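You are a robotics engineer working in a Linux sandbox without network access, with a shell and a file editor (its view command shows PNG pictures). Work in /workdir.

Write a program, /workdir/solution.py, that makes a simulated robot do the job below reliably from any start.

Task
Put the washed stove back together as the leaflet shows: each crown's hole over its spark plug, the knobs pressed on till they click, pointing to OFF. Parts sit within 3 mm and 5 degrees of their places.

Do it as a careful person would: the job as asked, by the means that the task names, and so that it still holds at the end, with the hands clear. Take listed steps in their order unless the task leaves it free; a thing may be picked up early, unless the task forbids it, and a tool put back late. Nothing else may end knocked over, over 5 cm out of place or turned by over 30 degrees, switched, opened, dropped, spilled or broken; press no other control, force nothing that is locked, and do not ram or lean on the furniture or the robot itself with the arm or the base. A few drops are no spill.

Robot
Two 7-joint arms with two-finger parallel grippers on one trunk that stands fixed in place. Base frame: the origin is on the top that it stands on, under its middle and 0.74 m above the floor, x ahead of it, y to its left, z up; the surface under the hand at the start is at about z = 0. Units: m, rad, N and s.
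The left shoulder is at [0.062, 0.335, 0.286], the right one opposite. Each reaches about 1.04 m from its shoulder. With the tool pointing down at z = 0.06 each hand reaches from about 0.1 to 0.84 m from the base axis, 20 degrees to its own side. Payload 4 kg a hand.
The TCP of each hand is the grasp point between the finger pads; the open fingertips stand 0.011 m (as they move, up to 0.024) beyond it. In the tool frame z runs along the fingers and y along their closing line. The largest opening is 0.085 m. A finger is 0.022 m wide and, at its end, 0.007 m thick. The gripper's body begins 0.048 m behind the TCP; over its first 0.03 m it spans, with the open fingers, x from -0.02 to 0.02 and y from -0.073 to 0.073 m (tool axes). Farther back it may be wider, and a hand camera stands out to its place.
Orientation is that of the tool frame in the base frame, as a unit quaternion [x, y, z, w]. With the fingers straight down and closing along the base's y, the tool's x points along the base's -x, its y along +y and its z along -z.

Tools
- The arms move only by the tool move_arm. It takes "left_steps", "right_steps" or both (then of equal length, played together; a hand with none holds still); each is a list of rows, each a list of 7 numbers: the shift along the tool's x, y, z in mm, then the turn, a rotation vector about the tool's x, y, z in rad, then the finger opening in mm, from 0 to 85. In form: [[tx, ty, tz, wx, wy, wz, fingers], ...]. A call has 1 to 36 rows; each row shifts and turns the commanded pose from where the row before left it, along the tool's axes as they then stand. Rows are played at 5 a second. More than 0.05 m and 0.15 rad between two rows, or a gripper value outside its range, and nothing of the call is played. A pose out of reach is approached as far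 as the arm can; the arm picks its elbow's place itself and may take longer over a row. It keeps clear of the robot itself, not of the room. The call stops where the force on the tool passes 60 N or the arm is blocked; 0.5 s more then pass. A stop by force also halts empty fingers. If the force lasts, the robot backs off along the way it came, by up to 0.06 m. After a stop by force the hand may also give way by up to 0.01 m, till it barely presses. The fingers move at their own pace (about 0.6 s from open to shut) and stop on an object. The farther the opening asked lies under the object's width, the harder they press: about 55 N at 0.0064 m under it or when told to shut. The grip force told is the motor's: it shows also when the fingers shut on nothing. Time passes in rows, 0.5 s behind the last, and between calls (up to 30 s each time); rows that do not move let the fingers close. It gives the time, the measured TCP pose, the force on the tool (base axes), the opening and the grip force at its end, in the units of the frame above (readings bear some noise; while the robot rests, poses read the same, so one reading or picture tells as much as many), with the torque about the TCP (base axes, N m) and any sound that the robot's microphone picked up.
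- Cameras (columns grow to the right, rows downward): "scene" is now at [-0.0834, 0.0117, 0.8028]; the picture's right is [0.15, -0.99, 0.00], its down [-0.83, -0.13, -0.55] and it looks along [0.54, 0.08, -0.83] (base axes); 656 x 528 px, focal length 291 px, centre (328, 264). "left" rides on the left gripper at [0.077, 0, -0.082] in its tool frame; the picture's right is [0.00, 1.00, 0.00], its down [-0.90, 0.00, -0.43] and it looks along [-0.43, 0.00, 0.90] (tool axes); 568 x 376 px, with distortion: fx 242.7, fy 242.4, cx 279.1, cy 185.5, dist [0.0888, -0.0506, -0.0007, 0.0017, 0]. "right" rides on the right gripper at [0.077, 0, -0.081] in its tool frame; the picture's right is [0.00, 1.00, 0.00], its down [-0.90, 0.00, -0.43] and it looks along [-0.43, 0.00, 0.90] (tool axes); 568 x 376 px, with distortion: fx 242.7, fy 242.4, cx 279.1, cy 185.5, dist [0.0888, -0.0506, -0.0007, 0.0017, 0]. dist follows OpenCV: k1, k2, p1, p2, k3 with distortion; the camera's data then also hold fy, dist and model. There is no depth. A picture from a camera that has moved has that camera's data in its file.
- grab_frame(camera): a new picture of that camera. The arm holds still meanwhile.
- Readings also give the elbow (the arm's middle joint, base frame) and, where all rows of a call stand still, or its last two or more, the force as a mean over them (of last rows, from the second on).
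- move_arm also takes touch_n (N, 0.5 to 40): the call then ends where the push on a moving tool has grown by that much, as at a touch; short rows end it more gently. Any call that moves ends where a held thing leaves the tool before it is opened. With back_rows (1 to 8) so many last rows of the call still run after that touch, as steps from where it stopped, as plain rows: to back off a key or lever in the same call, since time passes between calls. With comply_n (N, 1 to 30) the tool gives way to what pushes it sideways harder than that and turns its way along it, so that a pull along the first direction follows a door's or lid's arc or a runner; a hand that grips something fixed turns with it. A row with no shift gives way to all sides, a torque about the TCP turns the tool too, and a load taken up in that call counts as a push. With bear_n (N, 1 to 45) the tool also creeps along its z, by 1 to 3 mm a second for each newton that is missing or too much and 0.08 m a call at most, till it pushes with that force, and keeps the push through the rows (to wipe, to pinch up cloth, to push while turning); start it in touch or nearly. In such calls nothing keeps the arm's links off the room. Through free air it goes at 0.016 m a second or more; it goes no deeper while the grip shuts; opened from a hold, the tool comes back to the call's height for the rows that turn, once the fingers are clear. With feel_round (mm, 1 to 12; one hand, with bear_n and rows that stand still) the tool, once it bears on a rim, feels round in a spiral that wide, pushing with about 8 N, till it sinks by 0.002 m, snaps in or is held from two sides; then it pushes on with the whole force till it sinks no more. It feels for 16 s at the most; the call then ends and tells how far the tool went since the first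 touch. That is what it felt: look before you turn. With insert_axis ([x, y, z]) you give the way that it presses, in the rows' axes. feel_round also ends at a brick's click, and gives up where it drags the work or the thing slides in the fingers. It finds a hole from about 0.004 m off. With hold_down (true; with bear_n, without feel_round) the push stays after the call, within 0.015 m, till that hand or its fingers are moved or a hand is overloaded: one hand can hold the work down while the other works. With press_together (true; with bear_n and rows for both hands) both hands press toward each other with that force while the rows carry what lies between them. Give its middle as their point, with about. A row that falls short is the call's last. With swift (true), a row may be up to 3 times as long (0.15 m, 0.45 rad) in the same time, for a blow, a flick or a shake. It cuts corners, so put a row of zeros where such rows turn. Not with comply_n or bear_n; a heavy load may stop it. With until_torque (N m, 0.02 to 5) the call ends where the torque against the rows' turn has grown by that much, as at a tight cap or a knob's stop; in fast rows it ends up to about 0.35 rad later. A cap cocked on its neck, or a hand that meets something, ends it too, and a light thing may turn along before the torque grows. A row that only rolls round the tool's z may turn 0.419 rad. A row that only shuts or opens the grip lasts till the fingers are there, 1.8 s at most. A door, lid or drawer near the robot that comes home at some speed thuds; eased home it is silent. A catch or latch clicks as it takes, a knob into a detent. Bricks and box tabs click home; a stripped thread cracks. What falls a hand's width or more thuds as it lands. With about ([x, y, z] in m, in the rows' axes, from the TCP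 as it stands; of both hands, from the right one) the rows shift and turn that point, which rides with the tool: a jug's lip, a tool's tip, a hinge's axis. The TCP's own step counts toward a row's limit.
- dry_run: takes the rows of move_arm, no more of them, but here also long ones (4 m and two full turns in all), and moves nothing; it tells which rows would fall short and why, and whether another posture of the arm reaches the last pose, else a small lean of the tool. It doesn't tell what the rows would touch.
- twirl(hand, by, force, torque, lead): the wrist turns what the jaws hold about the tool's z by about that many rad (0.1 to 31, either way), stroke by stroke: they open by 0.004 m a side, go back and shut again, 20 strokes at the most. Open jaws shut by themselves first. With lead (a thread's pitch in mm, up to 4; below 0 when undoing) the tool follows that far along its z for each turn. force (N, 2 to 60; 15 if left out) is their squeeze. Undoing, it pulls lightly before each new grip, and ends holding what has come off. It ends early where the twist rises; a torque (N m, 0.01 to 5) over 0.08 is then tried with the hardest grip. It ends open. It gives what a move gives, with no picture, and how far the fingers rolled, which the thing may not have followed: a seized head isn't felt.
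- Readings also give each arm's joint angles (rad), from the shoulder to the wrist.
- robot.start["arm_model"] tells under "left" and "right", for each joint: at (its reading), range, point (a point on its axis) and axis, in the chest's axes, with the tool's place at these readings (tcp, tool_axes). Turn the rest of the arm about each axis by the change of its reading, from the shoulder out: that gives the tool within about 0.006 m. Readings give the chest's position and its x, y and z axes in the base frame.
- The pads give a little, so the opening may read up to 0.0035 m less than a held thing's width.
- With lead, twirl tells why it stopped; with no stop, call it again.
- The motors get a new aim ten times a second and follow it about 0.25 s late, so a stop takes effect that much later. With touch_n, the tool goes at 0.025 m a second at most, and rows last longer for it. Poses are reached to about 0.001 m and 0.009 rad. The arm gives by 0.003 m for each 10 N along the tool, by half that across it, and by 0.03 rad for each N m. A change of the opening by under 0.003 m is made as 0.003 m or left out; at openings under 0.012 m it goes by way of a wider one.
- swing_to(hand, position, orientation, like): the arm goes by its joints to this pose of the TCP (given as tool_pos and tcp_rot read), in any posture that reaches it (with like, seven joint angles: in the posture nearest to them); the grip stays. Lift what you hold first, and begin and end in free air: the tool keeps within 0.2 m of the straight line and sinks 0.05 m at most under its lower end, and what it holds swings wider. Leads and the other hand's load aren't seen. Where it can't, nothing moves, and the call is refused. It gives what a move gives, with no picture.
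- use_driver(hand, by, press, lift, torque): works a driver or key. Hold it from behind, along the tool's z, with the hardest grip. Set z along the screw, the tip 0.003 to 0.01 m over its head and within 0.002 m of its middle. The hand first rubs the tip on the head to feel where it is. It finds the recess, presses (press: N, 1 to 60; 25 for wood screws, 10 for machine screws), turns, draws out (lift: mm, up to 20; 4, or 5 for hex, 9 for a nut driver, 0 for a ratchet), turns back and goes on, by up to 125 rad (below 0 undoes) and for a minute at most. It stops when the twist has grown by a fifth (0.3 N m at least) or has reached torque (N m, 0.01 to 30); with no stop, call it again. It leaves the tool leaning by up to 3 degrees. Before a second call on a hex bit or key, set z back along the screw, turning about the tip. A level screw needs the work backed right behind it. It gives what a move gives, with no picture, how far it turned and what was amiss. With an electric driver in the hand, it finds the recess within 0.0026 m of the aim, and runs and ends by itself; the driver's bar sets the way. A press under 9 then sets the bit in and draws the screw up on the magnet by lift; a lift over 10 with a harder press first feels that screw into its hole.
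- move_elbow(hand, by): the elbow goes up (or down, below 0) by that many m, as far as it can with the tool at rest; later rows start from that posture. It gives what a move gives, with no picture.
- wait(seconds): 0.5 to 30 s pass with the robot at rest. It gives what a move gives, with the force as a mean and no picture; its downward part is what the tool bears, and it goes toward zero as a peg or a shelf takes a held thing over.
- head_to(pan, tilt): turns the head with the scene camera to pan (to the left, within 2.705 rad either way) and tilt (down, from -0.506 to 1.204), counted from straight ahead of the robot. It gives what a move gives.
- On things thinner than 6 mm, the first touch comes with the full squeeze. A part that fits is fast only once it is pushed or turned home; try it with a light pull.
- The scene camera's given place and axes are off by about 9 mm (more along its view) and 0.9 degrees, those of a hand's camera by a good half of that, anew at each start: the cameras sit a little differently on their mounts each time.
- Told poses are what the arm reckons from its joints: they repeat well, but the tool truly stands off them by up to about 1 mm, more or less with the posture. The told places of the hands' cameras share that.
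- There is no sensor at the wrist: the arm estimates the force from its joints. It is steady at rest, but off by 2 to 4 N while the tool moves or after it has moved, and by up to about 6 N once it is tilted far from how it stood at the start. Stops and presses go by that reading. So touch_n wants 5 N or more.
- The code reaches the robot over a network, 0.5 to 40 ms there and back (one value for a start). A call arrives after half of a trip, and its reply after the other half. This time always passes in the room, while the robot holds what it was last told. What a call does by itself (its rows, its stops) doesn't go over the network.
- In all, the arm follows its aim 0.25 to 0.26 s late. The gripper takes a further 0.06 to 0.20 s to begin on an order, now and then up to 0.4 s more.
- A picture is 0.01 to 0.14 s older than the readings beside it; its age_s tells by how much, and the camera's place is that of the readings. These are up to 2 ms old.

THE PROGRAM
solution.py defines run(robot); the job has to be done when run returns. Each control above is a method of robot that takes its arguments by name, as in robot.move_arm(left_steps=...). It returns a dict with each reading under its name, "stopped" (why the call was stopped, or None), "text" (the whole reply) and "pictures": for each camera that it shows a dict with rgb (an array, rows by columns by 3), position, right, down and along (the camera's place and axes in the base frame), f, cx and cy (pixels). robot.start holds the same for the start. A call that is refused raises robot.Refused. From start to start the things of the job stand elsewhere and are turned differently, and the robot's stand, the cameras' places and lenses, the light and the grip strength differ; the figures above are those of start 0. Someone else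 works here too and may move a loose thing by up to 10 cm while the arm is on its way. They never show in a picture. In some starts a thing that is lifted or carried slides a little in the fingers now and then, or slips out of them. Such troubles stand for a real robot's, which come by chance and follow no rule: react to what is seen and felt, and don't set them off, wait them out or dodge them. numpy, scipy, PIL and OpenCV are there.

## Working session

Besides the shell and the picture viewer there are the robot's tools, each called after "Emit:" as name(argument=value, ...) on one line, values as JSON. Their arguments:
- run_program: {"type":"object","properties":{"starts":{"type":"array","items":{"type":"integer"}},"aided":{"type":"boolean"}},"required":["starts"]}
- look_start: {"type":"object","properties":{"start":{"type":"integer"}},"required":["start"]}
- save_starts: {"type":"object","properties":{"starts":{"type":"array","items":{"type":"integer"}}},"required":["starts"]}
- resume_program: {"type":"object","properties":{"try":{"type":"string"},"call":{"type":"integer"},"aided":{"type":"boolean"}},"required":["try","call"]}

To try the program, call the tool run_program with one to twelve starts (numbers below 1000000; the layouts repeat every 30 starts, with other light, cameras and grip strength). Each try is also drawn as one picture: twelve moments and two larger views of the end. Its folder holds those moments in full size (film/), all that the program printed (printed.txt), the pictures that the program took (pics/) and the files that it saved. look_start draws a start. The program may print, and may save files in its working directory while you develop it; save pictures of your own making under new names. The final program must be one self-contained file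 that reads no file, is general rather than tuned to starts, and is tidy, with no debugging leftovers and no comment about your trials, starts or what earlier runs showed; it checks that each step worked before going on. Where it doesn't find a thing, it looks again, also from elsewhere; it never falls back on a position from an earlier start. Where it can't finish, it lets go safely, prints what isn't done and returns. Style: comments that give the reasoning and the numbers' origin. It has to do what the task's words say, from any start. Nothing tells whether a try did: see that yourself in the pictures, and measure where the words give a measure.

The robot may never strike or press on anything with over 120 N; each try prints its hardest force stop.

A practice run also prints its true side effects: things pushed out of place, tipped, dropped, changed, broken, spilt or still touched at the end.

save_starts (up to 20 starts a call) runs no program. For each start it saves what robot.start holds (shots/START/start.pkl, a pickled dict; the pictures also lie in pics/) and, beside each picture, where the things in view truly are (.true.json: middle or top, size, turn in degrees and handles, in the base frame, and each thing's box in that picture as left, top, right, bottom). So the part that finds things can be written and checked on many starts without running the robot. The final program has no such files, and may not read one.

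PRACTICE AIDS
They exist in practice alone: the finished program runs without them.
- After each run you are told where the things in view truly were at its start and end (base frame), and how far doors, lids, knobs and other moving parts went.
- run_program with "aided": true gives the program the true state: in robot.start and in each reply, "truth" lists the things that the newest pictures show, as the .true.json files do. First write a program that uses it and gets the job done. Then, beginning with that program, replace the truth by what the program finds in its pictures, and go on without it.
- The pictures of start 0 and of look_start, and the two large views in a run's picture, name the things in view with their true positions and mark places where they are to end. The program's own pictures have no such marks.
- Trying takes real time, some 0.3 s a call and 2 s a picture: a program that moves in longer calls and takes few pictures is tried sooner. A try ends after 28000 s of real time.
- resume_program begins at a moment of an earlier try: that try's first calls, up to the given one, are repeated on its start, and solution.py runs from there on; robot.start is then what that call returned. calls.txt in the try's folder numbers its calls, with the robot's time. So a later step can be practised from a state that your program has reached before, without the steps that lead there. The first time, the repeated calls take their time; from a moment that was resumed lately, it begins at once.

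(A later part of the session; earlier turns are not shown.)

```bash
cd /workdir && cat src/d_*.py src/e_*.py
```

```text
# ------------------------------------------------------------------------ the stove and its parts
#
# All sizes were measured by triangulation from close pictures. A part's frame has its origin
# under its middle and z up; x points to a crown's hole, along a trivet's prong, or the way a
# knob points. The stove's frame has its origin on the top plate under the small burner, with x
# to its back, which is also where OFF is.

PLATE_HEIGHT = 64.7
MAT_HEIGHT, RAIL_HEIGHT = 8.0, 17.0     # the mats, and the rails and stands on them
STEM_X, DOT_X = -128.0, -101.5
FEET = np.array([(60, 330, 0), (0, 0, 0), (60, -330, 0)])   # the robot's own; 46 mm in radius

Burner = namedtuple("Burner", "y bowl cup_outer cup_inner plug_out plug_angle")
BURNERS = {"large": Burner(132.0, 64.9, 22.4, 18.1, 44.7, -50 * DEG),
           "small": Burner(0.0, 39.8, 14.4, 10.1, 18.7, 40 * DEG),
           "medium": Burner(-121.0, 51.9, 17.4, 13.0, 22.4, -20 * DEG)}

# A way to hold a part: the point between the pads, the angles about z that the tool's x may
# have, the width there, how far the tips should reach past that point, and the lowest height
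# on the part that they may come to. `cost` ranks the less firm grips behind the others.
Grip = namedtuple("Grip", "point angles width depth lowest cost", defaults=(-np.inf, 0))
ANY_ANGLE = np.arange(24) * 15 * DEG


def is_on_stove(at):
    return at[2, 3] > PLATE_HEIGHT - 10


def is_fallen(at):
    """A part that leans this much has to be stood up before it can be fitted."""
    return tilt(at) > 25 * DEG


@dataclass(eq=False)
class Kind:
    family: str
    size: str
    shape: Shape            # for measuring
    radius: float
    circles: list           # (radius, height, +1 if dark inside): what the search looks for first
    grips: list             # from above
    other_grips: list       # further ones for a part that has fallen over or is hemmed in
    period: float           # the turn after which it is the same again; 0 if it is round
    seat: float = 0.0       # its height over the top plate when it is in place
    ledge: float = 8.0      # how much higher it stands when it just misses that place
    rough: Shape = None     # for telling it from afar, where `shape` is too fine for that
    whole: Shape = None     # for telling it any way up and on any ground
    pitch: float = 0.0      # the turn after which it only looks nearly the same
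    hover: float = 30.0     # from this high over its seat it touches nothing, even if it has slid

    def __post_init__(self):
        self.name = f"{self.size} {self.family}".strip()
        self.rough, self.whole = self.rough or self.shape, self.whole or self.shape
        self.hull = np.vstack(self.shape.solids)
        self.is_bare = self.family == "crown"       # bare metal; all other parts are black
        self.is_flat = self.family in ("cap", "ring")   # these look the same when upside down

    def looks(self, at):
        """The shape to tell it by when it has this pose."""
        return self.whole if is_fallen(at) or is_on_stove(at) else self.rough

    def underside(self, at):
        """The height of the part's lowest point."""
        return carry(at, self.hull)[:, 2].min()


def make_stove():
    shape = Shape()
    for burner in BURNERS.values():
        bowl, cup = burner.bowl, (0, burner.y, 17.3)
        shape.turned([(0, 0), (bowl, 0), (bowl, 2.8), (0, 9)], 80, Y * burner.y)
        plug = Y * burner.y + turn(Z * burner.plug_angle) @ X * burner.plug_out
        shape.fill([(0, 0), (burner.cup_outer, 0), (burner.cup_outer, 17.3)], Y * burner.y)
        shape.fill([(0, 0), (2.5, 0), (2.5, 23.3)], plug)
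        shape.circle(burner.cup_inner, cup, 24)
        shape.circle(burner.cup_outer, cup, 24, bright_outside=False)
        shape.circle(1.7, (DOT_X, burner.y, 0), 16, COLOURED_INSIDE)
        shape.post(3.1, 11, np.array([STEM_X, burner.y, 3]), COLOURED_INSIDE)
    return Kind("stove", "", shape, 205, [(BURNERS["small"].bowl, 2, 1)], [], [], 2 * np.pi)


def make_crown(size, radius, top, teeth, frame_radius, bore, tube_top=None):
    """Teeth round the rim, two lugs, and two bars that frame the hole for the spark plug."""
    shape, outer, pitch = Shape(), radius - 1.3, 2 * np.pi / teeth
    stem, neck = BURNERS[size].cup_inner - 0.8, 10.5
    for tooth in range(2, teeth - 1):
        for side in (-1, 1):
            shape.stroke((outer - 3.5, -side, top), (outer - 0.5, -side, top), -side * Y,
                         (tooth + side / 2) * pitch)
        if abs(abs(wrap(tooth * pitch)) - 120 * DEG) * outer > 3.5:
            shape.stroke((outer - 4, -1, top), (outer - 4, 1, top), X, tooth * pitch)
    for sign, side in itertools.product((-1, 1), repeat=2):
        shape.stroke((outer - 10, side * 1.5, top), (outer - 4, side * 1.5, top), -side * Y,
                     sign * 120 * DEG, 1.0)
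        shape.stroke((frame_radius, side * 0.7, top), (outer - 2 - 2 * side * sign, side * 0.7, top),
                     -side * Y, sign * np.arcsin(5.7 / outer), 1.0)
    mouth = Z * (tube_top - 4 if tube_top else top - 2)
    shape.circle(bore, mouth, 24)
    rough = Shape().brim(outer + 0.1, top, 64, COLOUR).circle(bore, mouth, 20)
    rough.fill([(0, 0), (stem, 0), (outer, neck), (outer, top), (0, top)])
    whole = Shape().drum(stem, 0, neck, 24, METAL).circle(bore, mouth, 20)
    whole.turned([(0, neck), (radius, neck), (radius, top - 6), (outer, top), (0, top)], 48, mix=METAL)
    whole.circle(bore, 0 * Z, 20, face=-Z).circle(stem, 0 * Z, 16, METAL, face=-Z)
    if tube_top:    # too wide for the fingers, so it is held by the tube in its middle or its stem
        whole.drum(13, top, tube_top, 16, METAL)
        grip = Grip((0, 0, tube_top - 6), ANY_ANGLE, 26.5, 5, tube_top - 12)
        other_grips = [Grip((0, 0, 4), ANY_ANGLE, 2 * stem, 4)]
    else:
        grip, other_grips = Grip((0, 0, top - 8), ANY_ANGLE, 2 * radius, 6, 4), []
    shape.solids = whole.solids
    return Kind("crown", size, shape, radius, [(outer, top, 1)], [grip], other_grips, 2 * np.pi,
                seat=7.5, rough=rough, whole=whole, pitch=pitch)


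def make_ring():
    """A flat ring, held across its band."""
    shape = Shape().brim(53, 6, 90, GLOSSY).brim(32.8, 6, 60, GLOSSY, -1)
    shape.fill([(33, 1), (53, 1), (53, 6), (33, 6)])
    grips = [Grip((0, side * 42.5, 4), [0], 21.1, 4, -1) for side in (-1, 1)]
    return Kind("ring", "", shape, 53, [(53, 6, 1), (32.8, 6, -1)], grips, [], 0,
                seat=30.2, ledge=1.7)


def make_cap(size, radius, seat):
    shape = Shape().turned([(0, 1.2), (radius, 1.2), (radius - 0.5, 4.9), (0, 6.5)], 48)
    grip = Grip((0, 0, 3), [0], 2 * radius, 5, -4.5)
    return Kind("cap", size, shape, radius, [(radius, 3, 1)], [grip], [], 0, seat, ledge=1.7)


def make_trivet(size, radius, tip):
    """A ring with four prongs; it is held by a prong's bar, with the camera over its middle."""
    shape = Shape().turned([(radius - 6.7, 0), (radius + 0.2, 0), (radius + 0.2, 7.3),
                            (radius - 6.7, 7.3)], 72)
    bend, corner = (radius - 7.6, 47), (radius, 54.3)
    leg = [(radius - 6.5, 7.3), (radius, 7.3), corner, bend]
    bar = [(tip + 4, 49.3), bend, corner, (radius - 3.7, 58), (tip, 58), (tip, 53.5)]
    grips = []
    for angle in np.arange(4) * np.pi / 2:
        shape.slab(leg, 6.9, angle, 4).slab(bar, 6.9, angle, 4)
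        point = turn(Z * angle) @ (tip + 17, 0, 53)
        grips += [Grip(point, [angle + np.pi], 6.9, 11, 35), Grip(point, [angle], 6.9, 11, 35, 2)]
    by_ring = [Grip(turn(Z * angle) @ (radius - 3.3, 0, 3.6), angle + np.pi * np.array([0.5, 1.5]), 6.9, 6)
               for angle in np.arange(1, 8, 2) * np.pi / 4]
    return Kind("trivet", size, shape, radius, [(radius, 4, 1), (radius - 7, 4, -1)], grips,
                by_ring, np.pi / 2, seat=0.2, ledge=2.8, hover=45)


def make_knob():
    """A disc with a fin on it; the white stripe on the fin is its pointer."""
    shape = Shape().drum(18.1, 0, 8.2, 36, GLOSSY)
    fin = [(-17.4, 8.2), (17.4, 8.2), (16.9, 25.5), (15.6, 26.8), (-15.6, 26.8), (-16.9, 25.5)]
    shape.slab(fin, 11.0, mix=GLOSSY)
    for side, end in ((-1, 3.0), (1, 15.5)):
        shape.stroke((3, side * 1.2, 26.8), (15.5, side * 1.2, 26.8), -side * Y, mix=STRIPE)
        shape.stroke((end, -1.2, 26.8), (end, 1.2, 26.8), -side * X, mix=STRIPE)
    grips = [Grip((0, 0, 18), [0, np.pi], 12.5, 8, 9.5),
             Grip((0, 0, 18), [-np.pi / 2, np.pi / 2], 34, 8, 9.5, 1.5)]
    others = [Grip((0, 0, 6), ANY_ANGLE, 36, 6)]
    for side in (-1, 1):    # off its middle, where something stands close by
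        others += [grips[0]._replace(point=(14 * side, 0, 20), depth=7, cost=3),
                   grips[1]._replace(point=(0, 9 * side, 20), depth=7, cost=3)]
    return Kind("knob", "", shape, 18, [(18, 6, 1)], grips, others, 2 * np.pi, seat=3.0,
                pitch=np.pi)


STOVE = make_stove()
CROWNS = {"large": make_crown("large", 50, 21.7, 58, 32, 7.4, tube_top=38),
          "small": make_crown("small", 23.6, 21.7, 26, 9.7, 4.6),
          "medium": make_crown("medium", 27.5, 23.7, 32, 11.5, 5.7)}
RING = make_ring()
CAPS = {"large": make_cap("centre", 16.6, 43.6),
        "small": make_cap("small", 27, 26.8),
        "medium": make_cap("medium", 30, 29.3)}
TRIVETS = {"large": make_trivet("large", 73, 27),
           "small": make_trivet("small", 48, 17),
           "medium": make_trivet("medium", 60, 22)}
KNOB = make_knob()
KINDS = [*CROWNS.values(), RING, *CAPS.values(), *TRIVETS.values(), KNOB]


# ------------------------------------------------------------------------------- finding things

Sighting = namedtuple("Sighting", "kind pose score view")

# A true match has three quarters of its edge or more; a wrong shape meets a part's in places only.
LIKELY, SURE = 0.5, 0.75


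def slide(view, shape, start, spread):
    """Slides a pose level, by up to `spread` px, to where its edges run with the picture's."""
    index, pixels, normals, _ = view.edges(shape, start)
    if len(index) < 12:
        return 0.0, start
    line = np.arange(-spread, spread + 0.1, max(1.0, spread / 5))
    shifts = np.array(list(itertools.product(line, line)))
    rises = view.read(view.slopes, pixels[:, None] + shifts)
    rises = (rises.reshape(len(index), -1, 2) @ normals[..., None]).reshape(len(index), -1, 2)
    agreement = weighed(rises, shape.mix[index]).clip(0, 1).mean(0)
    best = np.argmax(agreement)
    middle = carry(start, shape.points[index].mean(0))
    moved = view.lift(view.project(middle) + shifts[best], middle[2])
    return agreement[best], pose(moved - middle) @ start


def match(view, shape, starts, belief, spread=4, tries=1):
    """The best fit from the few most promising of many starting poses."""
    ranked = sorted((slide(view, shape, start, spread) for start in starts), key=lambda r: -r[0])
    fits = [Fit(shape, [view], start, belief, reaches=(4, 3, 2, 2)) for _, start in ranked[:tries]]
    return max(fits, key=lambda fit: fit.score)


def evidence(views, shape, at):
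    """How many of a shape's edge points lie on an edge just as it stands, less those that don't."""
    total = 0.0
    for view in views:
        index, pixels, normals, _ = view.edges(shape, at)
        found, contrast = view.steps(shape.mix[index], pixels, normals, 1.5)
        total += ((contrast / Fit.FAINT / 2).clip(0, 1) * np.exp(-(found + Fit.BLEED) ** 2) - 0.5).sum()
    return total


def true_turn(views, kind, at):
    """Of the turns in which a crown or a knob looks nearly alike, the right one and its lead."""
    options = [at @ spin(Z, angle) for angle in np.arange(0, 2 * np.pi - 1e-3, kind.pitch)]
    marks = np.array([evidence(views, kind.shape, option) for option in options])
    second, best = np.argsort(marks)[-2:]
    return options[best], marks[best] - marks[second]


def circle_peaks(view, kinds, floor, around, reach):
    """For each kind, the places on a level floor where the picture shows circles of its size."""
    eye = view.pose[:3, 3]
    cell = float(np.clip((eye[2] - floor) / 250, 1.0, 1.7))
    line = np.arange(-reach, reach, cell, dtype=np.float32)
    plan = np.stack(np.meshgrid(line + around[0], line + around[1], [floor]), -1)[:, :, 0]
    pixels = view.project(plan)
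    # Beyond 60 degrees from the vertical, a part hides too much of itself.
    shown = view.read(view.hidden, pixels, cv2.INTER_NEAREST) == 0
    shown &= np.hypot(plan[..., 0] - eye[0], plan[..., 1] - eye[1]) < 1.75 * (eye[2] - floor)
    left, top, width, height = cv2.boundingRect(shown.astype(np.uint8))
    if min(width, height) < 20:
        return []
    box = np.s_[top:top + height, left:left + width]
    rises = slopes(view.read(view.layers, pixels[box])) * shown[box][..., None]
    dark, bare = rises[..., :2] + 0.3 * rises[..., 2:], rises[..., 2:] + 0.3 * rises[..., :2]
    peaks = []
    for kind in kinds:
        grow = (eye[2] - floor) / (eye[2] - floor - kind.circles[0][1])
        size = int(kind.circles[0][0] * grow / cell) + 5
        across = np.stack(np.meshgrid(*[np.arange(-size, size + 1.0)] * 2), -1)
        band = sum(sign * np.exp(-((np.linalg.norm(across, axis=2) - radius * grow / cell) / 1.5) ** 2)
                   for radius, _, sign in kind.circles)
        kernel = (unit(across) * band[..., None] / abs(band).sum()).astype(np.float32)
        field = bare if kind.is_bare else dark
        votes = sum(cv2.filter2D(field[..., i], -1, kernel[..., i], borderType=cv2.BORDER_CONSTANT)
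                    for i in (0, 1))
        for _ in range(6 if kind is KNOB else 2):
            _, vote, _, (column, row) = cv2.minMaxLoc(votes)
            if vote < 0.22:
                break
            cv2.circle(votes, (column, row), int(0.8 * size), 0, -1)
            place = plan[box][row, column].astype(float)
            place[:2] = eye[:2] + (place[:2] - eye[:2]) / grow
            peaks.append((kind, place))
    return peaks


def judged(view, kind, fit):
    score = fit.score * min(1, fit.count / 30)
    return Sighting(kind, fit.pose, score - (doubt(view, kind, fit.pose) if score > LIKELY else 0), view)


def confirm(view, kind, at):
    """Looks for a part just where it is thought to be."""
    return judged(view, kind, Fit(kind.looks(at), [view], at, firmness(3, (2, 2, 8))))


def follow(view, old, kinds):
    """An earlier sighting as a new view shows it, or None if nothing is there now.

    In one view a small part looks like a larger one farther off. So each like kind is tried at
    its own distance along the old line of sight; only the true one is where the new view has it.
    """
    eye, options = old.view.pose[:3, 3], []
    for kind in kinds:
        ratio = kind.radius / old.kind.radius
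        if kind.family == old.kind.family and 0.8 < ratio < 1.25:
            at = pose(eye + (old.pose[:3, 3] - eye) * ratio, old.pose[:3, :3])
            new = confirm(view, kind, at)
            moved = np.linalg.norm(offset(new.pose, at)[:3])
            if new.score > LIKELY and moved < 8:
                options.append((new.score - moved / 50, new))
    return max(options, key=lambda option: option[0])[1] if options else None


def recognise(view, kind, place):
    """Fits a kind at a place, whichever way it is turned, and tipped if it may be on an edge."""
    shape = kind.rough
    angles = [0] if kind.is_bare or not kind.period else np.arange(0, kind.period, 15 * DEG)
    starts = [pose(place, turn(Z * angle)) for angle in angles]
    fit = match(view, shape, starts, firmness((10, 10, 4), (2, 2, 20)), tries=min(2, len(starts)))
    # One side on a mat's edge tips a part by about that edge's height over its width.
    if 0.3 < fit.score < 0.85:
        slant = np.arctan(MAT_HEIGHT / (1.25 * kind.radius))
        starts = [nudge(start, np.r_[0, 0, 0, axis * slant])
                  for start in (starts[::2] if kind is KNOB else [levelled(fit.pose)])
                  for axis in rim(1, 0, 6)]
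        tipped = match(view, shape, starts, firmness((10, 10, 4), (8, 8, 20)), tries=3)
        if tipped.score > fit.score + (0.12 if kind.is_bare else 0.05):
            fit = tipped
    return judged(view, kind, fit)


def shade(view, kind, at):
    """How bright most of a part is against the brighter things round it."""
    body = view.silhouette(kind.shape.solids, at)
    inside, around = (view.grey[(mask > 0) & (view.hidden == 0)] for mask in
                      (body, cv2.dilate(body, np.ones((15, 15), np.uint8)) - body))
    if min(len(inside), len(around)) < 10:
        return 0.0
    return float(np.median(inside) / (np.percentile(around, 75) + 1))


def doubt(view, kind, at):
    """What speaks against a sighting though its edges fit.

    A wrong size fits only at a height where nothing lies. Crowns are bare metal, and all else
    is black; but so are parts of the robot, which overhang its feet.
    """
    height = kind.underside(at)
    low, high = (0, RAIL_HEIGHT) if height < 45 else (PLATE_HEIGHT, PLATE_HEIGHT + 60)
    misplaced = max(low - 3 - height, height - high - 2, 0)
    miscoloured = max((0.45 - shade(view, kind, at)) * (1 if kind.is_bare else -1), 0)
    is_robot = at[0, 3] < -60 or cdist(FEET[:, :2], [at[:2, 3]]).min() < 50 + height / 2
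    return 0.03 * misplaced + min(miscoloured, 0.1 if kind is KNOB else 0.2) + 0.4 * is_robot


def scan(view, kinds, floors, around, reach):
    """The parts that a view shows. Edges that a surer one explains don't count for another."""
    found = [recognise(view, kind, place)
             for floor in floors for kind, place in circle_peaks(view, kinds, floor, around, reach)]
    kept, rest = [], view
    for sighting in sorted(found, key=lambda s: -s.score - s.kind.radius / 1000):
        if sighting.score > LIKELY and confirm(rest, sighting.kind, sighting.pose).score > LIKELY:
            kept.append(sighting)
            rest = rest.without((sighting.kind.shape.solids, sighting.pose))
    return kept


def all_ways(kind):
    """Axes about 20 degrees apart that cover every way in which a kind can look."""
    period = 0 if kind.is_bare else kind.pitch or kind.period
    for tip in np.arange(4 if kind.is_flat else 10) * 20 * DEG:
        for axis in rim(1, 0, max(1, round(18 * np.sin(tip)))):
            for twist in np.arange(0, period or 1e-3, 22.5 * DEG):
                yield turn(axis * tip) @ turn(Z * twist)


def sweep(view, kind, height):
    """Rough poses for a part whose middle is about this high, whichever way up it lies.

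    Its outline in each attitude is shifted over a coarse copy of the whole picture. Moving off
    the picture's middle shows a body from another side, so the pose is turned to match.
    """
    eye, middle = view.pose[:3, 3], view.lift(view.centre, height)
    cell = view.focal[0] * kind.radius / np.linalg.norm(middle - eye) / 9
    ways = rim(1, 0, 16)[:, :2]
    rises = view.slopes.reshape(-1, 2, 2) @ ways.T * (view.hidden.reshape(-1, 1, 1) == 0)
    strength = weighed(rises.transpose(0, 2, 1), kind.whole.mix.mean(0)[None]).clip(0, 1)
    # What runs across a direction counts against it, so that clutter comes to nothing.
    strength -= np.maximum(np.roll(strength, 4, 1), np.roll(strength, -4, 1))
    maps = [cv2.GaussianBlur(layer.clip(0).reshape(view.grey.shape), (0, 0), cell)
            for layer in strength.T.astype(np.float32)]
    maps = [np.pad(cv2.resize(layer, None, fx=1 / cell, fy=1 / cell), 20) for layer in maps]
    rows, columns = np.array(maps[0].shape) - 40
    clear, hits = view.uncovered(), []
    for axes in all_ways(kind):
        at = pose(middle - axes @ kind.hull.mean(0), axes)
        _, pixels, normals, _ = clear.edges(kind.whole, at)
        cells = ((pixels - view.centre) / cell).round().clip(-20, 20).astype(int) + 20
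        taps = set(zip(np.argmax(normals @ ways.T, 1), *cells.T))
        votes = sum(maps[way][y:y + rows, x:x + columns] for way, x, y in taps) / len(taps)
        _, vote, _, peak = cv2.minMaxLoc(votes)
        there = view.lift((np.array(peak) + 0.5) * cell - 0.5, height)
        swing = Rotation.align_vectors(there - eye, middle - eye)[0].as_matrix()
        hits.append((vote, there, pose(there, swing) @ pose(-middle) @ at))
    kept = []
    for _, there, at in sorted(hits, key=lambda hit: -hit[0]):
        if len(kept) < 24 and sum(np.linalg.norm(there - other) < kind.radius for other, _ in kept) < 10:
            kept.append((there, at))
    return [at for _, at in kept]


def search(kind, views, near):
    """The likeliest sighting of a part that may lie any way up, from views of several sides.

    What falls out of the hand mostly comes to rest within 120 mm of the point under it.
    """
    slack, starts = firmness(15, 15), []
    for view, floor in itertools.product(views, (MAT_HEIGHT, PLATE_HEIGHT + 5, PLATE_HEIGHT + 30)):
        starts += [recognise(view, kind, place).pose
                   for _, place in circle_peaks(view, [kind], floor, near, 200)]
        fits = [Fit(kind.whole, [view], slide(view, kind.whole, at, 4)[1], slack)
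                for at in sweep(view, kind, floor + kind.hull[:, 2].mean())]
        fits.sort(key=lambda fit: -fit.score * min(fit.count, 25))
        starts += [fit.pose for fit in fits[:6]]
    sightings = []
    for start in starts:
        fit = Fit(kind.whole, views, start, slack, reaches=(8, 6, 4, 3, 2, 2))
        doubts = min(doubt(view, kind, fit.pose) for view in views)
        doubts += max(apart(fit.pose, pose(near)) - 120, 0) / 800
        score = fit.score * min(1, fit.count / 60) - doubts
        sightings.append(Sighting(kind, fit.pose, score, views[-1]))
    return sorted(sightings, key=lambda sighting: -sighting.score)


def measure(kind, views, start):
    """A part's pose from close views. It is taken to lie level unless it clearly doesn't."""
    free = firmness((6, 6, 3), (8, 8, 10))
    fit = Fit(kind.looks(start), views, start, free)
    if is_fallen(fit.pose):
        return fit
    if kind.is_bare:
        starts = [fit.pose @ spin(Z, kind.pitch * share) for share in (0, 0.25, 0.5, 0.75)]
        fit = max((Fit(kind.shape, fit.views, at, free, reaches=(3, 2, 2)) for at in starts),
                  key=lambda fit: fit.score)
    start = true_turn(fit.views, kind, fit.pose)[0] if kind.pitch else fit.pose
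    fit = Fit(kind.shape, fit.views, start, free, reaches=(2, 2))
    level = Fit(kind.shape, fit.views, levelled(fit.pose), firmness((6, 6, 3), (0.05, 0.05, 10)),
                reaches=(2, 2, 2))
    # A cap is so flat that a highlight on its edge passes for a lean of several degrees.
    margin = 0.15 if kind.family == "cap" else 0.02
    return level if tilt(fit.pose) < 2.5 * DEG or level.score > fit.score - margin else fit


def measure_seated(kind, views, seat):
    """The pose of a part that should be in its seat.

    Black on black, a cap's or the ring's size is seen too poorly to tell its height. But neither
    can stand high or aslant without also standing aside, so only that is measured.
    """
    if kind.is_flat:
        return Fit(kind.shape, views, seat, firmness((4, 4, 0.5), 0.5), reaches=(4, 3, 2, 2))
    return measure(kind, views, seat)


def find_stove(view):
    best = None
    for _, place in circle_peaks(view, [STOVE], PLATE_HEIGHT, view.pose[:2, 3], 400):
        starts = [pose(place, turn(Z * angle * DEG)) for angle in range(-24, 25, 3)]
        fit = match(view, STOVE.shape, starts, firmness(20, 3), spread=8)
        fit = Fit(STOVE.shape, [view], fit.pose, firmness(20, 3))
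        if fit.score > 0.6 and fit.count > 150 and (best is None or fit.score > best.score):
            best = fit
    return best


def calibrate(sights):
    """A camera's error on its mount and the stove's pose, from (view, fit) pairs of the stove.

    Seen from different sides, the stove stays in one place only with the right mount. Each view
    counts by how firmly it holds the stove, less the arm's own error of 0.3 mm and 0.06 degrees.
    """
    flat = levelled(sights[0][1].pose)
    flat[2, 3] = PLATE_HEIGHT
    slack = np.linalg.inv(firmness(0.3, 0.06))
    terms = [(view.told, inverse(view.pose) @ fit.pose,
              np.linalg.cholesky(np.linalg.inv(np.linalg.inv(fit.weight) + slack)).T)
             for view, fit in sights]
    # The mounts are off by some 6 mm and 0.6 degrees; the stove stands level on the table.
    spread = np.r_[6, 6, 6, [0.6 * DEG] * 3, 100, 100, 0.4, 0.15 * DEG, 0.15 * DEG, 1]

    def misses(steps):
        mount, stove = nudge(np.eye(4), steps[:6]), nudge(flat, steps[6:])
        return np.concatenate([steps / spread] + [root @ offset(told @ mount @ seen, stove)
                                                  for told, seen, root in terms])

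    steps = least_squares(misses, np.zeros(12), x_scale=spread).x
    return nudge(np.eye(4), steps[:6]), nudge(flat, steps[6:])
```

```bash
cd /workdir && cat src/f_*.py src/g_*.py
```

```text
# ------------------------------------------------------------------------------------ the arms

DOWN = np.diag([-1.0, 1.0, -1.0])   # the tool's axes when it points straight down at heading 0
OPEN = 85.0
UPPER_ARM, FOREARM, WRIST = 420.5, 314.5, 309.5     # from joint to joint, by the arm's model
SHOULDER = np.array([62.0, 335.0, 286.0])
MISSED = np.repeat([6.0, 3 * DEG], 3)               # well over what a move is normally off by


class Setback(Exception):
    """Something did not go as planned; the step has to be begun again with a fresh look."""


class Arm:
    """One arm with its hand camera.

    Every call starts from the measured pose. That way nothing is left over from a call that was
    stopped or that crept, where the commanded pose is not known.
    """

    def __init__(self, robot, name, side):
        self.robot, self.name, self.side = robot, name, side
        self.shoulder = SHOULDER * (1, side, 1)
        self.opening, self.mount_error, self.pictures = OPEN, np.eye(4), 0
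        self.clicked = self.is_jammed = False
        self._read(robot.start)
        self.mount = inverse(self.tool) @ camera_pose(robot.start["pictures"][name])
        # Out to its own side, where it is in the way of neither the other arm nor the stove.
        self.rest = self.tool_at([side * 0.8, 360, 230, 0, 0, 0])
        # The middle lines of the head's mast and of the other arm, which mirrors this one at rest.
        self.neighbours = np.vstack([np.linspace((0, 0, 0), (0, 0, 800), 20),
                                     self.links(self.rest) * (1, -1, 1),
                                     np.linspace(self.shoulder * (1, -1, 0), self.shoulder * (1, -1, 1), 8)])

    def _read(self, reply):
        axes = Rotation.from_quat(reply[self.name + "_tcp_rot"]).as_matrix()
        self.tool = pose(np.array(reply[self.name + "_tool_pos"]) * 1000, axes)
        self.width = reply[self.name + "_gripper_width"] * 1000
        self.elbow_height = reply[self.name + "_elbow"][2] * 1000

    def stance(self, tool):
        """A tool pose as the arm has to take it.

        That is the wrist's bearing and level distance from the shoulder, the TCP's height, and
        the tool's lean (2 numbers) and roll against that bearing. At roll 0 the camera is on
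        the outer side, and the last joint is in the middle of its range.
        """
        out = tool[:3, 3] - WRIST * tool[:3, 2] - self.shoulder
        bearing = np.arctan2(out[1], out[0])
        hand = pose(axes=turn(-Z * bearing) @ tool[:3, :3] @ DOWN)
        return np.r_[bearing, np.hypot(*out[:2]), tool[2, 3], lean_of(hand[:3, 2])[:2],
                     wrap(heading(hand) - np.pi)]

    def tool_at(self, stance):
        bearing, reach, height, *lean, roll = stance
        axes = turn(Z * bearing) @ turn((*lean, 0)) @ turn(Z * (roll + np.pi)) @ DOWN
        place = self.shoulder + turn(Z * bearing) @ X * reach + WRIST * axes[:, 2]
        return pose((*place[:2], height), axes)

    def elbow_up(self, tool):
        """The wrist's place and the elbow's highest place for it, both from the shoulder."""
        wrist = tool[:3, 3] - WRIST * tool[:3, 2] - self.shoulder
        span = np.linalg.norm(wrist)
        along = (span ** 2 + UPPER_ARM ** 2 - FOREARM ** 2) / (2 * span)
        upward = unit(Z - wrist * wrist[2] / span ** 2)
        return wrist, wrist / span * along + upward * np.sqrt(max(UPPER_ARM ** 2 - along ** 2, 0))

    def links(self, tool):
        """Points along the arm's middle line, from the shoulder to the gripper's housing."""
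        wrist, elbow = self.elbow_up(tool)
        joints = [0 * wrist, elbow, wrist, wrist + tool[:3, 2] * (WRIST - 75)]
        return self.shoulder + np.linspace(joints[:-1], joints[1:], 8).reshape(-1, 3)

    def strain(self, tool):
        """How awkward it is to work at a pose and 70 mm over it; infinite if out of reach.

        The elbow's range keeps the wrist between 252 and 730 mm from the shoulder, the last
        joint ends at 175 degrees, the links are 92 mm thick, and a wrist that is nearly straight
        has to spin for every move. Round the back of the head's mast there is no way out again.
        """
        bearing, reach, _, _, _, roll = self.stance(tool)
        wrist, elbow = self.elbow_up(tool)
        near, far = np.hypot(reach, max(wrist[2], 0)), np.hypot(reach, wrist[2] + 70)
        if near < 257 or far > 715 or abs(roll) > 145 * DEG or self.side * bearing < -100 * DEG:
            return np.inf
        room = cdist(self.links(tool), self.neighbours).min()
        if room < 140:
            return np.inf
        inward = np.cross(unit(wrist - elbow), tool[:3, 2]) @ unit(np.cross(Z, wrist))
        return ((roll / (90 * DEG)) ** 2 + max(270 - near, 0) / 8 + max(far - 620, 0) / 40
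                + max(190 - room, 0) / 15 + max(0.15 - inward, 0) * 10)

    def aimed(self, point, distance, lean_out=0, lean_aside=0, roll=0):
        """The tool pose from which the camera looks at a point; angles in degrees."""
        bearing = np.arctan2(*(point - self.shoulder)[1::-1])
        tool = self.tool_at([bearing, 0, 0, lean_aside * DEG, lean_out * DEG, roll * DEG])
        return pose(point - carry(tool @ self.mount, Z * distance)) @ tool

    def route(self, stops, step, swing):
        """Poses through the stops, at most `step` mm and `swing` rad apart.

        They run evenly in the stance, so they pass round the arm's foot and never carry the
        last joint over its end.
        """
        poses = []
        for start, end in zip(stops, stops[1:]):
            first, last = self.stance(start), self.stance(end)
            probe = [self.tool_at(stance) for stance in np.linspace(first, last, 9)]
            moves = np.array([offset(b, a) for a, b in zip(probe, probe[1:])]).reshape(-1, 2, 3)
            count = int(8 * (np.linalg.norm(moves, axis=2) / (step, swing)).max()) + 1
            poses += [self.tool_at(stance) for stance in np.linspace(first, last, count + 1)[1:]]
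        return poses

    def _rows(self, poses):
        moves = [inverse(a) @ b for a, b in zip([self.tool, *poses], poses)]
        return [[*map(float, move[:3, 3]), *map(float, rotvec(move)), float(self.opening)]
                for move in moves]

    def can_reach(self, *stops):
        rows = self._rows(self.route([self.tool, *stops], 150, 0.6))
        reply = self.robot.dry_run(**{self.name + "_steps": rows[:36]})
        return "fall short" not in reply["text"]

    def play(self, poses, **options):
        """Goes through the poses, one a row, and gives the last reply."""
        rows = self._rows(poses)
        for first in range(0, len(rows), 36):
            try:
                reply = self.robot.move_arm(**{self.name + "_steps": rows[first:first + 36]},
                                            **options)
            except self.robot.Refused as refusal:
                raise Setback(f"a move was refused: {refusal}") from refusal
            self._read(reply)
            self.clicked |= "snap" in reply["text"] or "click" in reply["text"]
            if "left the tool" in reply["text"]:
                raise Setback("it slipped out of the fingers")
            if reply["stopped"] or "out of reach" in reply["text"]:
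                break
        return reply

    def glide(self, *stops, step=45, swing=0.14):
        """Moves through free air; a last row at rest lets the arm settle for a picture."""
        for way in (stops, stops[-1:]):
            reply = self.play(self.route([self.tool, *way], step, swing) + [stops[-1]])
            if reply["stopped"] or "out of reach" in reply["text"]:
                break
            # After a press, the first move is short by what the arm gave; the second makes it up.
            if np.linalg.norm(offset(self.tool, stops[-1]) / MISSED) < 1:
                return
        self.is_jammed = True
        raise Setback(f"the {self.name} arm fell short")

    def feel(self, stops, step, force):
        """Moves slowly through the stops until the hand touches; tells whether it did."""
        return bool(self.play(self.route([self.tool, *stops], step, 0.03), touch_n=force)["stopped"])

    def press(self, force):
        """Pushes straight down, however the hand leans."""
        down = (-Z @ self.tool[:3, :3]).tolist()
        self.play([self.tool] * 10, bear_n=force, insert_axis=down)

    def grip(self, opening):
        self.opening = opening
        self.play([self.tool] * 2)

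    def lift_elbow(self):
        """The elbow swings out near a joint's end and stays there, so it is put up again."""
        sunk = self.shoulder[2] + self.elbow_up(self.tool)[1][2] - self.elbow_height
        if sunk > 35:
            self._read(self.robot.move_elbow(hand=self.name, by=round(sunk / 1000, 3)))

    def unwind(self):
        """Goes to rest by its joints, into the plain posture that `stance` takes for granted.

        Such a swing may stray by 200 mm and sink by 50, so it is made well above the leaflet.
        """
        self.is_jammed, lift = False, max(400 - self.tool[2, 3], 0)
        self.play([raised(self.tool, by) for by in np.linspace(0, lift, int(lift / 45) + 2)[1:]])
        high = raised(self.rest, 130)
        try:
            self._read(self.robot.swing_to(
                hand=self.name, position=(high[:3, 3] / 1000).tolist(),
                orientation=Rotation.from_matrix(high[:3, :3]).as_quat().tolist(),
                like=[-0.5, 0.1, 0.0, 1.6, 0.0, 1.4, 0.0]))
        except self.robot.Refused:
            self.play(self.route([self.tool, high], 45, 0.14))

    def look(self):
        """A new view. The told places of camera and tool disagree by about 1 mm, and moves go
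        by the tool's, so the camera's place is reckoned from that too."""
        picture = self.robot.grab_frame(camera=self.name)["pictures"][self.name]
        place, self.pictures = (self.tool @ self.mount)[:3, 3] / 1000, self.pictures + 1
        return View({**picture, "position": place}, self.tool, self.width, self.mount_error)


# ------------------------------------------------------------------------------------- planning

# What stands round the stove, in its frame. The leaflet leans back from just behind the stove
# to the wall; it is taken a little too large, since it isn't placed alike every time.
STOVE_TOP = corners((-168, 92), (-193, 217), [0])
LEAFLET = [corners((105 + 10 * i, 370), (-215, 240), (-PLATE_HEIGHT, 19.3 * i - 50)) for i in range(15)]
WALL = corners((370, 900), (-1500, 1500), (-PLATE_HEIGHT, 900))
# The robot keeps its hands 10 mm off its own feet.
COLUMNS = [rim(57, 330, 16) + foot for foot in FEET]
SPARE = 14.0            # how much wider than a part the fingers open for it


def cloud(solids):
    """The solids' corners, and points on the lines between them."""
    points = [a + (b - a) * share
              for solid in solids for a, b in itertools.combinations(solid, 2)
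              for share in np.linspace(0, 1, int(np.linalg.norm(b - a) / 12) + 2)]
    return np.unique(np.round(np.array(points) / 3), axis=0) * 3


@functools.cache
def hand_cloud(opening):
    """Points on the finger pads, and on the rest of the hand, in the tool frame."""
    fingers = finger_solids(opening)
    housing = corners((-38, 38), (-40, 40), (-150, -75))
    wrist = corners((-48, 80), (-50, 50), (-260, -150))
    joint = corners((-48, 48), (-50, 50), (-350, -260))
    camera = carry(pose((77, 0, -82), turn(Y * -0.445)), corners((-16, 16), (-16, 16), (-60, 3)))
    return cloud(fingers[:4]), cloud([*fingers[4:], housing, wrist, joint, camera])


@functools.cache
def hand_walls(opening):
    """The faces of each solid of the fingers and the palm, as rows of normal and offset."""
    palm = corners((-20, 20), (-40, 40), (-75, -48))
    return [ConvexHull(solid).equations.T for solid in (*finger_solids(opening), palm)]


def is_in_the_way(kind, hold):
    """Whether the hand would meet the part elsewhere than with its pads, open or nearly shut."""
    points = carry(inverse(hold.tool), kind.whole.points)
    return any((points @ walls[:3] + walls[3]).max(1).min() < 0
               for spare in (2, SPARE) for walls in hand_walls(round(hold.width + spare)))


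class Terrain:
    """How high things stand over the table: as they are, grown by 3 mm to each side, and by 12."""

    CELL, CELLS, CORNER = 3.0, (700, 500), np.array([-450.0, -1050.0])

    def __init__(self, bodies):
        top = np.full(self.CELLS, -100, np.float32)
        solids = [carry(at, solid) for solids, at in bodies for solid in solids]
        for solid in sorted(solids, key=lambda solid: solid[:, 2].max()):
            cv2.fillConvexPoly(top, cv2.convexHull(self._cells(solid)), float(solid[:, 2].max()))
        self.tops = np.dstack([cv2.dilate(top, cv2.getStructuringElement(cv2.MORPH_ELLIPSE, (n, n)))
                               for n in (1, 3, 9)])

    def _cells(self, points):
        return ((points[:, :2] - self.CORNER) / self.CELL).round().astype(np.int32)

    def clearance(self, points, floor=-100):
        """How far the points could sink, by each of the three maps."""
        columns, rows = self._cells(points).clip(0, np.array(self.CELLS[::-1]) - 1).T
        return (points[:, 2:] - np.maximum(self.tops[rows, columns], floor)).min(0)


# A hold is a grip with the tool's pose in the part's frame. A goal is a pose to bring a part to,
# with the place on the stove that it fills, or None if it is only put down to be taken anew.
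Hold = namedtuple("Hold", "tool width pitch cost")
Goal = namedtuple("Goal", "pose place cost")
Plan = namedtuple("Plan", "cost arm hold start goal")


def holds(kind, at, anyhow):
    """Each grip, with the hand upright or leaning about its closing line.

    Near an arm's foot only a leaning hand reaches down. Its pads still lie flat on the part,
    but one corner hangs lower, so the part is taken nearer to that corner. `anyhow` admits the
    grips and leans that will do for moving a part, though not for fitting it.
    """
    fallen = is_fallen(at)
    up, steepest = (at[2, :3], 65 * DEG) if anyhow else (Z, 41 * DEG)
    on_stand = MAT_HEIGHT + 4 < at[2, 3] < RAIL_HEIGHT + 3 and tilt(at) < 3 * DEG
    ground = -np.inf if on_stand else min((kind.hull @ up).min(), 0) + 0.8
    for grip in kind.grips + kind.other_grips * anyhow:
        floor = ground if fallen else max(ground, grip.lowest)
        for angle, pitch in itertools.product(grip.angles, range(-176, 177, 8)):
            axes = turn(Z * (angle + np.pi)) @ DOWN @ turn(Y * pitch * DEG)
            rise_x, rise_y, rise_z = up @ axes
            lean = np.arccos(np.clip(-rise_z, -1, 1))
            if lean > steepest or abs(rise_y) > 0.4:
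                continue
            aside = 10.5 * rise_x
            hang = (11 - abs(aside)) * abs(rise_x) + (grip.width + SPARE) / 2 * abs(rise_y)
            depth = min(grip.depth, (grip.point @ up - floor - hang) / -rise_z)
            cost = grip.cost + (grip.depth - depth) / 3 + 8 * abs(rise_y)
            cost += (lean / (30 * DEG)) ** 2 + askew(pitch, 45) if anyhow else (pitch / 16) ** 2
            between_pads = pose((-aside, 0, fingertip(grip.width) - depth))
            hold = Hold(pose(grip.point, axes) @ inverse(between_pads), grip.width, pitch, cost)
            if depth > -1 and not (anyhow and is_in_the_way(kind, hold)):
                yield hold


def askew(pitch, lean):
    """The cost of letting a part go at the slant that is left when the hand leans that far."""
    return (max(abs(pitch) - lean, 0) / 18) ** 2


def alike(at, period):
    """The poses in which a part with this period is the same as in `at`."""
    return [at @ spin(Z, angle) for angle in np.arange(0, 2 * np.pi - 1e-3, period or 15 * DEG)]


def effort(arm, hold, at, terrain, with_pads):
    """The cost of having the open hand on a part; infinite if it doesn't get there."""
    tool = at @ hold.tool
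    cost = arm.strain(tool)
    if cost == np.inf:
        return cost
    pads, rest = hand_cloud(round(hold.width + SPARE))
    room = terrain.clearance(carry(tool, rest), RAIL_HEIGHT)
    if with_pads:
        room = np.minimum(room, terrain.clearance(carry(tool, pads)))
    bare, close, wide = room
    return np.inf if bare < 0 else cost + 6 * (close < 0) + np.clip((5 - wide) / 3, 0, 3)


def takes(arms, kind, at, terrain, anyhow=False):
    """The ways to get hold of a part, as plans that have no goal yet, the easiest first."""
    turns, found = [at] if kind.period else alike(at, 0), []
    # A round part that stands upright offers the same holds however it is turned.
    for group in [[turned] for turned in turns] if anyhow else [turns]:
        for hold, arm in itertools.product(holds(kind, group[0], anyhow), arms):
            costs = [effort(arm, hold, turned, terrain, True) for turned in group]
            found.append(Plan(min(costs) + hold.cost, arm, hold, group[np.argmin(costs)], None))
    return sorted((take for take in found if take.cost < np.inf), key=lambda take: take.cost)


def plans(kind, ways, goals_for, terrain):
    """The easier ways to take a part, each with the goals that it reaches without letting go."""
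    found, budget = [], 2500
    for take in ways:
        goals = list(goals_for(take.hold))
        # A leaning hand sees less of what it holds, and presses a knob on less straight.
        aiming = (3 if kind is KNOB else 0.7) * (take.hold.pitch / 16) ** 2
        for goal in goals:
            cost = effort(take.arm, take.hold, goal.pose, terrain, False) + goal.cost
            cost += take.cost + aiming * bool(goal.place)
            found += [take._replace(cost=cost, goal=goal)] if cost < np.inf else []
        budget -= len(goals)
        if budget < (0 if found else -25000):
            break
    return sorted(found, key=lambda plan: plan.cost)


def stood_up(kind, spots, hold):
    """Goals that put a fallen part down as upright as the hand's lean allows.

    Let go at a slant, it drops onto its base, or onto its side for a second turn. The camera then
    hangs under the hand, so for a steep slant it may pay to let go a little over the ground.
    """
    for lean in range(30, int(np.clip(abs(hold.pitch) + 10, 31, 81)), 10):
        slant = max(abs(hold.pitch) - lean, 0)
        at = spin(hold.tool[:3, 1], -np.sign(hold.pitch) * slant * DEG)
        at = pose(-np.r_[carry(at, kind.hull).mean(0)[:2], kind.underside(at)]) @ at
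        for spot, angle, gap in itertools.product(spots, ANY_ANGLE[::2], (0, 18)[:1 + (slant > 45)]):
            cost = askew(hold.pitch, lean) + lean / 20 + gap / 6
            yield Goal(pose(spot + Z * gap) @ spin(Z, angle) @ at, None, cost)
```

```bash
cd /workdir && cat src/h_*.py
```

```text
# ------------------------------------------------------------------------- what is known so far

@dataclass(eq=False)
class Place:
    kind: Kind
    at: np.ndarray      # in the stove's frame


def leaflet_order():
    """The places to fill, step by step. Within a step, the order spares changes of arm."""
    def place(kind, size, angle=0.0, x=0.0):
        return Place(kind, pose((x, BURNERS[size].y, kind.seat), turn(Z * angle)))

    rightward, leftward = list(BURNERS), list(BURNERS)[::-1]
    return [*(place(CROWNS[size], size, BURNERS[size].plug_angle) for size in leftward),
            place(RING, "large"),
            *(place(CAPS[size], size) for size in rightward),
            *(place(TRIVETS[size], size, 45 * DEG) for size in leftward),
            *(place(KNOB, size, x=STEM_X) for size in rightward)]


class Scene:
    """The stove, the places on it that are filled, and where the loose parts were last seen."""

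    def __init__(self, stove):
        self.stove = stove
        self.places, self.filled, self.loose = leaflet_order(), [], []
        self.astray = {}        # for a kind with a part missing: the point where that last was
        self.overturned = set()     # the flat kinds that touch has shown to lie upside down
        self.vacated = []       # sightings of parts that have been taken away since

    @property
    def empty(self):
        return [place for place in self.places if place not in self.filled]

    def wanted(self, kind):
        return sum(place.kind is kind for place in self.empty)

    def known(self, kind):
        return [sighting for sighting in self.loose if sighting.kind is kind]

    def is_missing(self, kind):
        return self.wanted(kind) > sum(sighting.score > SURE for sighting in self.known(kind))

    def next_kind(self):
        """What the leaflet asks for next, unless another part lies on the stove in its way."""
        due = self.empty[0].kind
        strays = [s for s in self.loose if is_on_stove(s.pose) and s.kind is not due]
        return max(strays, key=lambda s: carry(s.pose, s.kind.hull)[:, 2].max()).kind if strays else due

    def over(self, place):
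        """The filled places that shut a place in: the later ones on the same burner."""
        later = self.places[self.places.index(place) + 1:]
        return [other for other in later if other in self.filled and apart(other.at, place.at) < 1]

    def forget(self, part):
        self.loose = [other for other in self.loose if other is not part]

    def note(self, sightings):
        """Keeps the surest sightings: none within another, and no more of a kind than there are."""
        self.loose = []
        for new in sorted(sightings, key=lambda sighting: -sighting.score):
            if len(self.known(new.kind)) < self.wanted(new.kind) and not any(
                    clash(new, other) for other in self.loose):
                self.loose.append(new)

    def turn_over(self, kind):
        """Takes note that a flat part, which looks the same both ways, lies upside down."""
        flip = pose(Z * np.ptp(kind.hull[:, 2]) + Z * 2) @ spin(X, np.pi)
        self.loose = [s._replace(pose=s.pose @ flip) if s.kind is kind else s for s in self.loose]

    def fitted(self):
        return [(place.kind.shape.solids, self.stove @ place.at) for place in self.filled]

    def terrain(self, but=None, columns=True):
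        return Terrain([([STOVE_TOP, WALL, *LEAFLET, *STOVE.shape.solids], self.stove),
                        (COLUMNS if columns else [], np.eye(4)), *self.fitted(),
                        *((s.kind.shape.solids, s.pose) for s in self.loose if s is not but)])

    def spots(self, part, terrain):
        """Places with room to put a part down: between the stems, or where it or others lay.

        Nothing is known of the rest of the table. Rails and stands suit only the part that came
        from them, and level places come first.
        """
        kind, spots = part.kind, []
        if kind is self.empty[0].kind:
            spots += list(carry(self.stove, [(-118, 66, 0), (-118, -60, 0)]))
        for old in sorted([*self.vacated[::-1], part], key=lambda old: tilt(old.pose) > 3 * DEG):
            height = max(old.kind.underside(old.pose), 0)
            if height < (RAIL_HEIGHT if old.kind is kind else MAT_HEIGHT) + 3:
                spots.append(np.r_[carry(old.pose, old.kind.hull).mean(0)[:2], height])
        room = np.vstack([rim(share * (kind.radius + 12), 3, 24) for share in (0, 0.3, 0.6, 0.8, 1)])
        return [spot for spot in spots if terrain.clearance(spot + room)[0] > 0][:5]

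    def beside_stove(self, view):
        return view.without(([STOVE_TOP, np.vstack(LEAFLET)], self.stove), *self.fitted())

    def around(self, view, part):
        """What of a view can show this part."""
        if not is_on_stove(part.pose):
            return self.beside_stove(view)
        return view.without_outlines(*self.fitted())

    def update(self, view):
        """Checks the parts that a view should show, and looks in it for those that are missing."""
        kinds, kept, seen = [kind for kind in KINDS if self.wanted(kind)], [], []
        for old in self.loose:
            rest = self.around(view, old)
            new = follow(rest.without(*seen), old, kinds) if in_sight(rest, old) else old
            if new:
                kept.append(new._replace(score=max(new.score, old.score)))
                seen.append((new.kind.shape.solids, new.pose))
        self.note(kept)
        missing = list(filter(self.is_missing, kinds))
        rest = self.beside_stove(view).without(*((s.kind.shape.solids, s.pose) for s in self.loose
                                                 if s.score > SURE))
        middle, reach = view.lift(view.centre, 0)[:2], 1.2 * view.pose[2, 3] + 50
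        self.note(self.loose + scan(rest, missing, (4, 14), middle, reach))

    def unexplained(self, view):
        """A view less the leaflet, the loose parts, and the outlines of all that is on the stove."""
        stove = [([solid], self.stove) for solid in STOVE.shape.solids]
        loose = [(s.kind.shape.solids, s.pose) for s in self.loose]
        rest = view.without(([np.vstack(LEAFLET)], self.stove), *loose)
        return rest.without_outlines(*stove, *self.fitted())

    def aligned(self, view, *in_front):
        """A view, set so that the stove stands in it where the scene has it.

        That takes out what the arm is off by in its present posture.
        """
        return view.moved(self.stove @ inverse(self.see_stove(view, *in_front)))

    def see_stove(self, view, *in_front):
        """The stove's pose in a view, so that it shares that view's errors with a part there."""
        return Fit(STOVE.shape, [view.without(*self.fitted(), *in_front)], self.stove,
                   firmness((2, 2, 0.7), (0.2, 0.2, 0.6))).pose


def clash(one, other):
    """Whether two sightings would have to be in the same place; on the stove, parts stack."""
    if is_on_stove(one.pose) and is_on_stove(other.pose) and one.kind.family != other.kind.family:
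        return False
    return np.linalg.norm(offset(one.pose, other.pose)[:3]) < min(one.kind.radius, other.kind.radius)


def in_sight(view, sighting):
    """Whether a view shows nearly all round a part, from near enough and steeply enough."""
    kind, sight_line = sighting.kind, view.pose[:3, 3] - sighting.pose[:3, 3]
    outline = carry(sighting.pose, rim(kind.radius, kind.circles[0][1], 16))
    return (view.shows(outline).mean() > 0.7 and unit(sight_line)[2] > 0.45
            and np.linalg.norm(sight_line) < 480)
```

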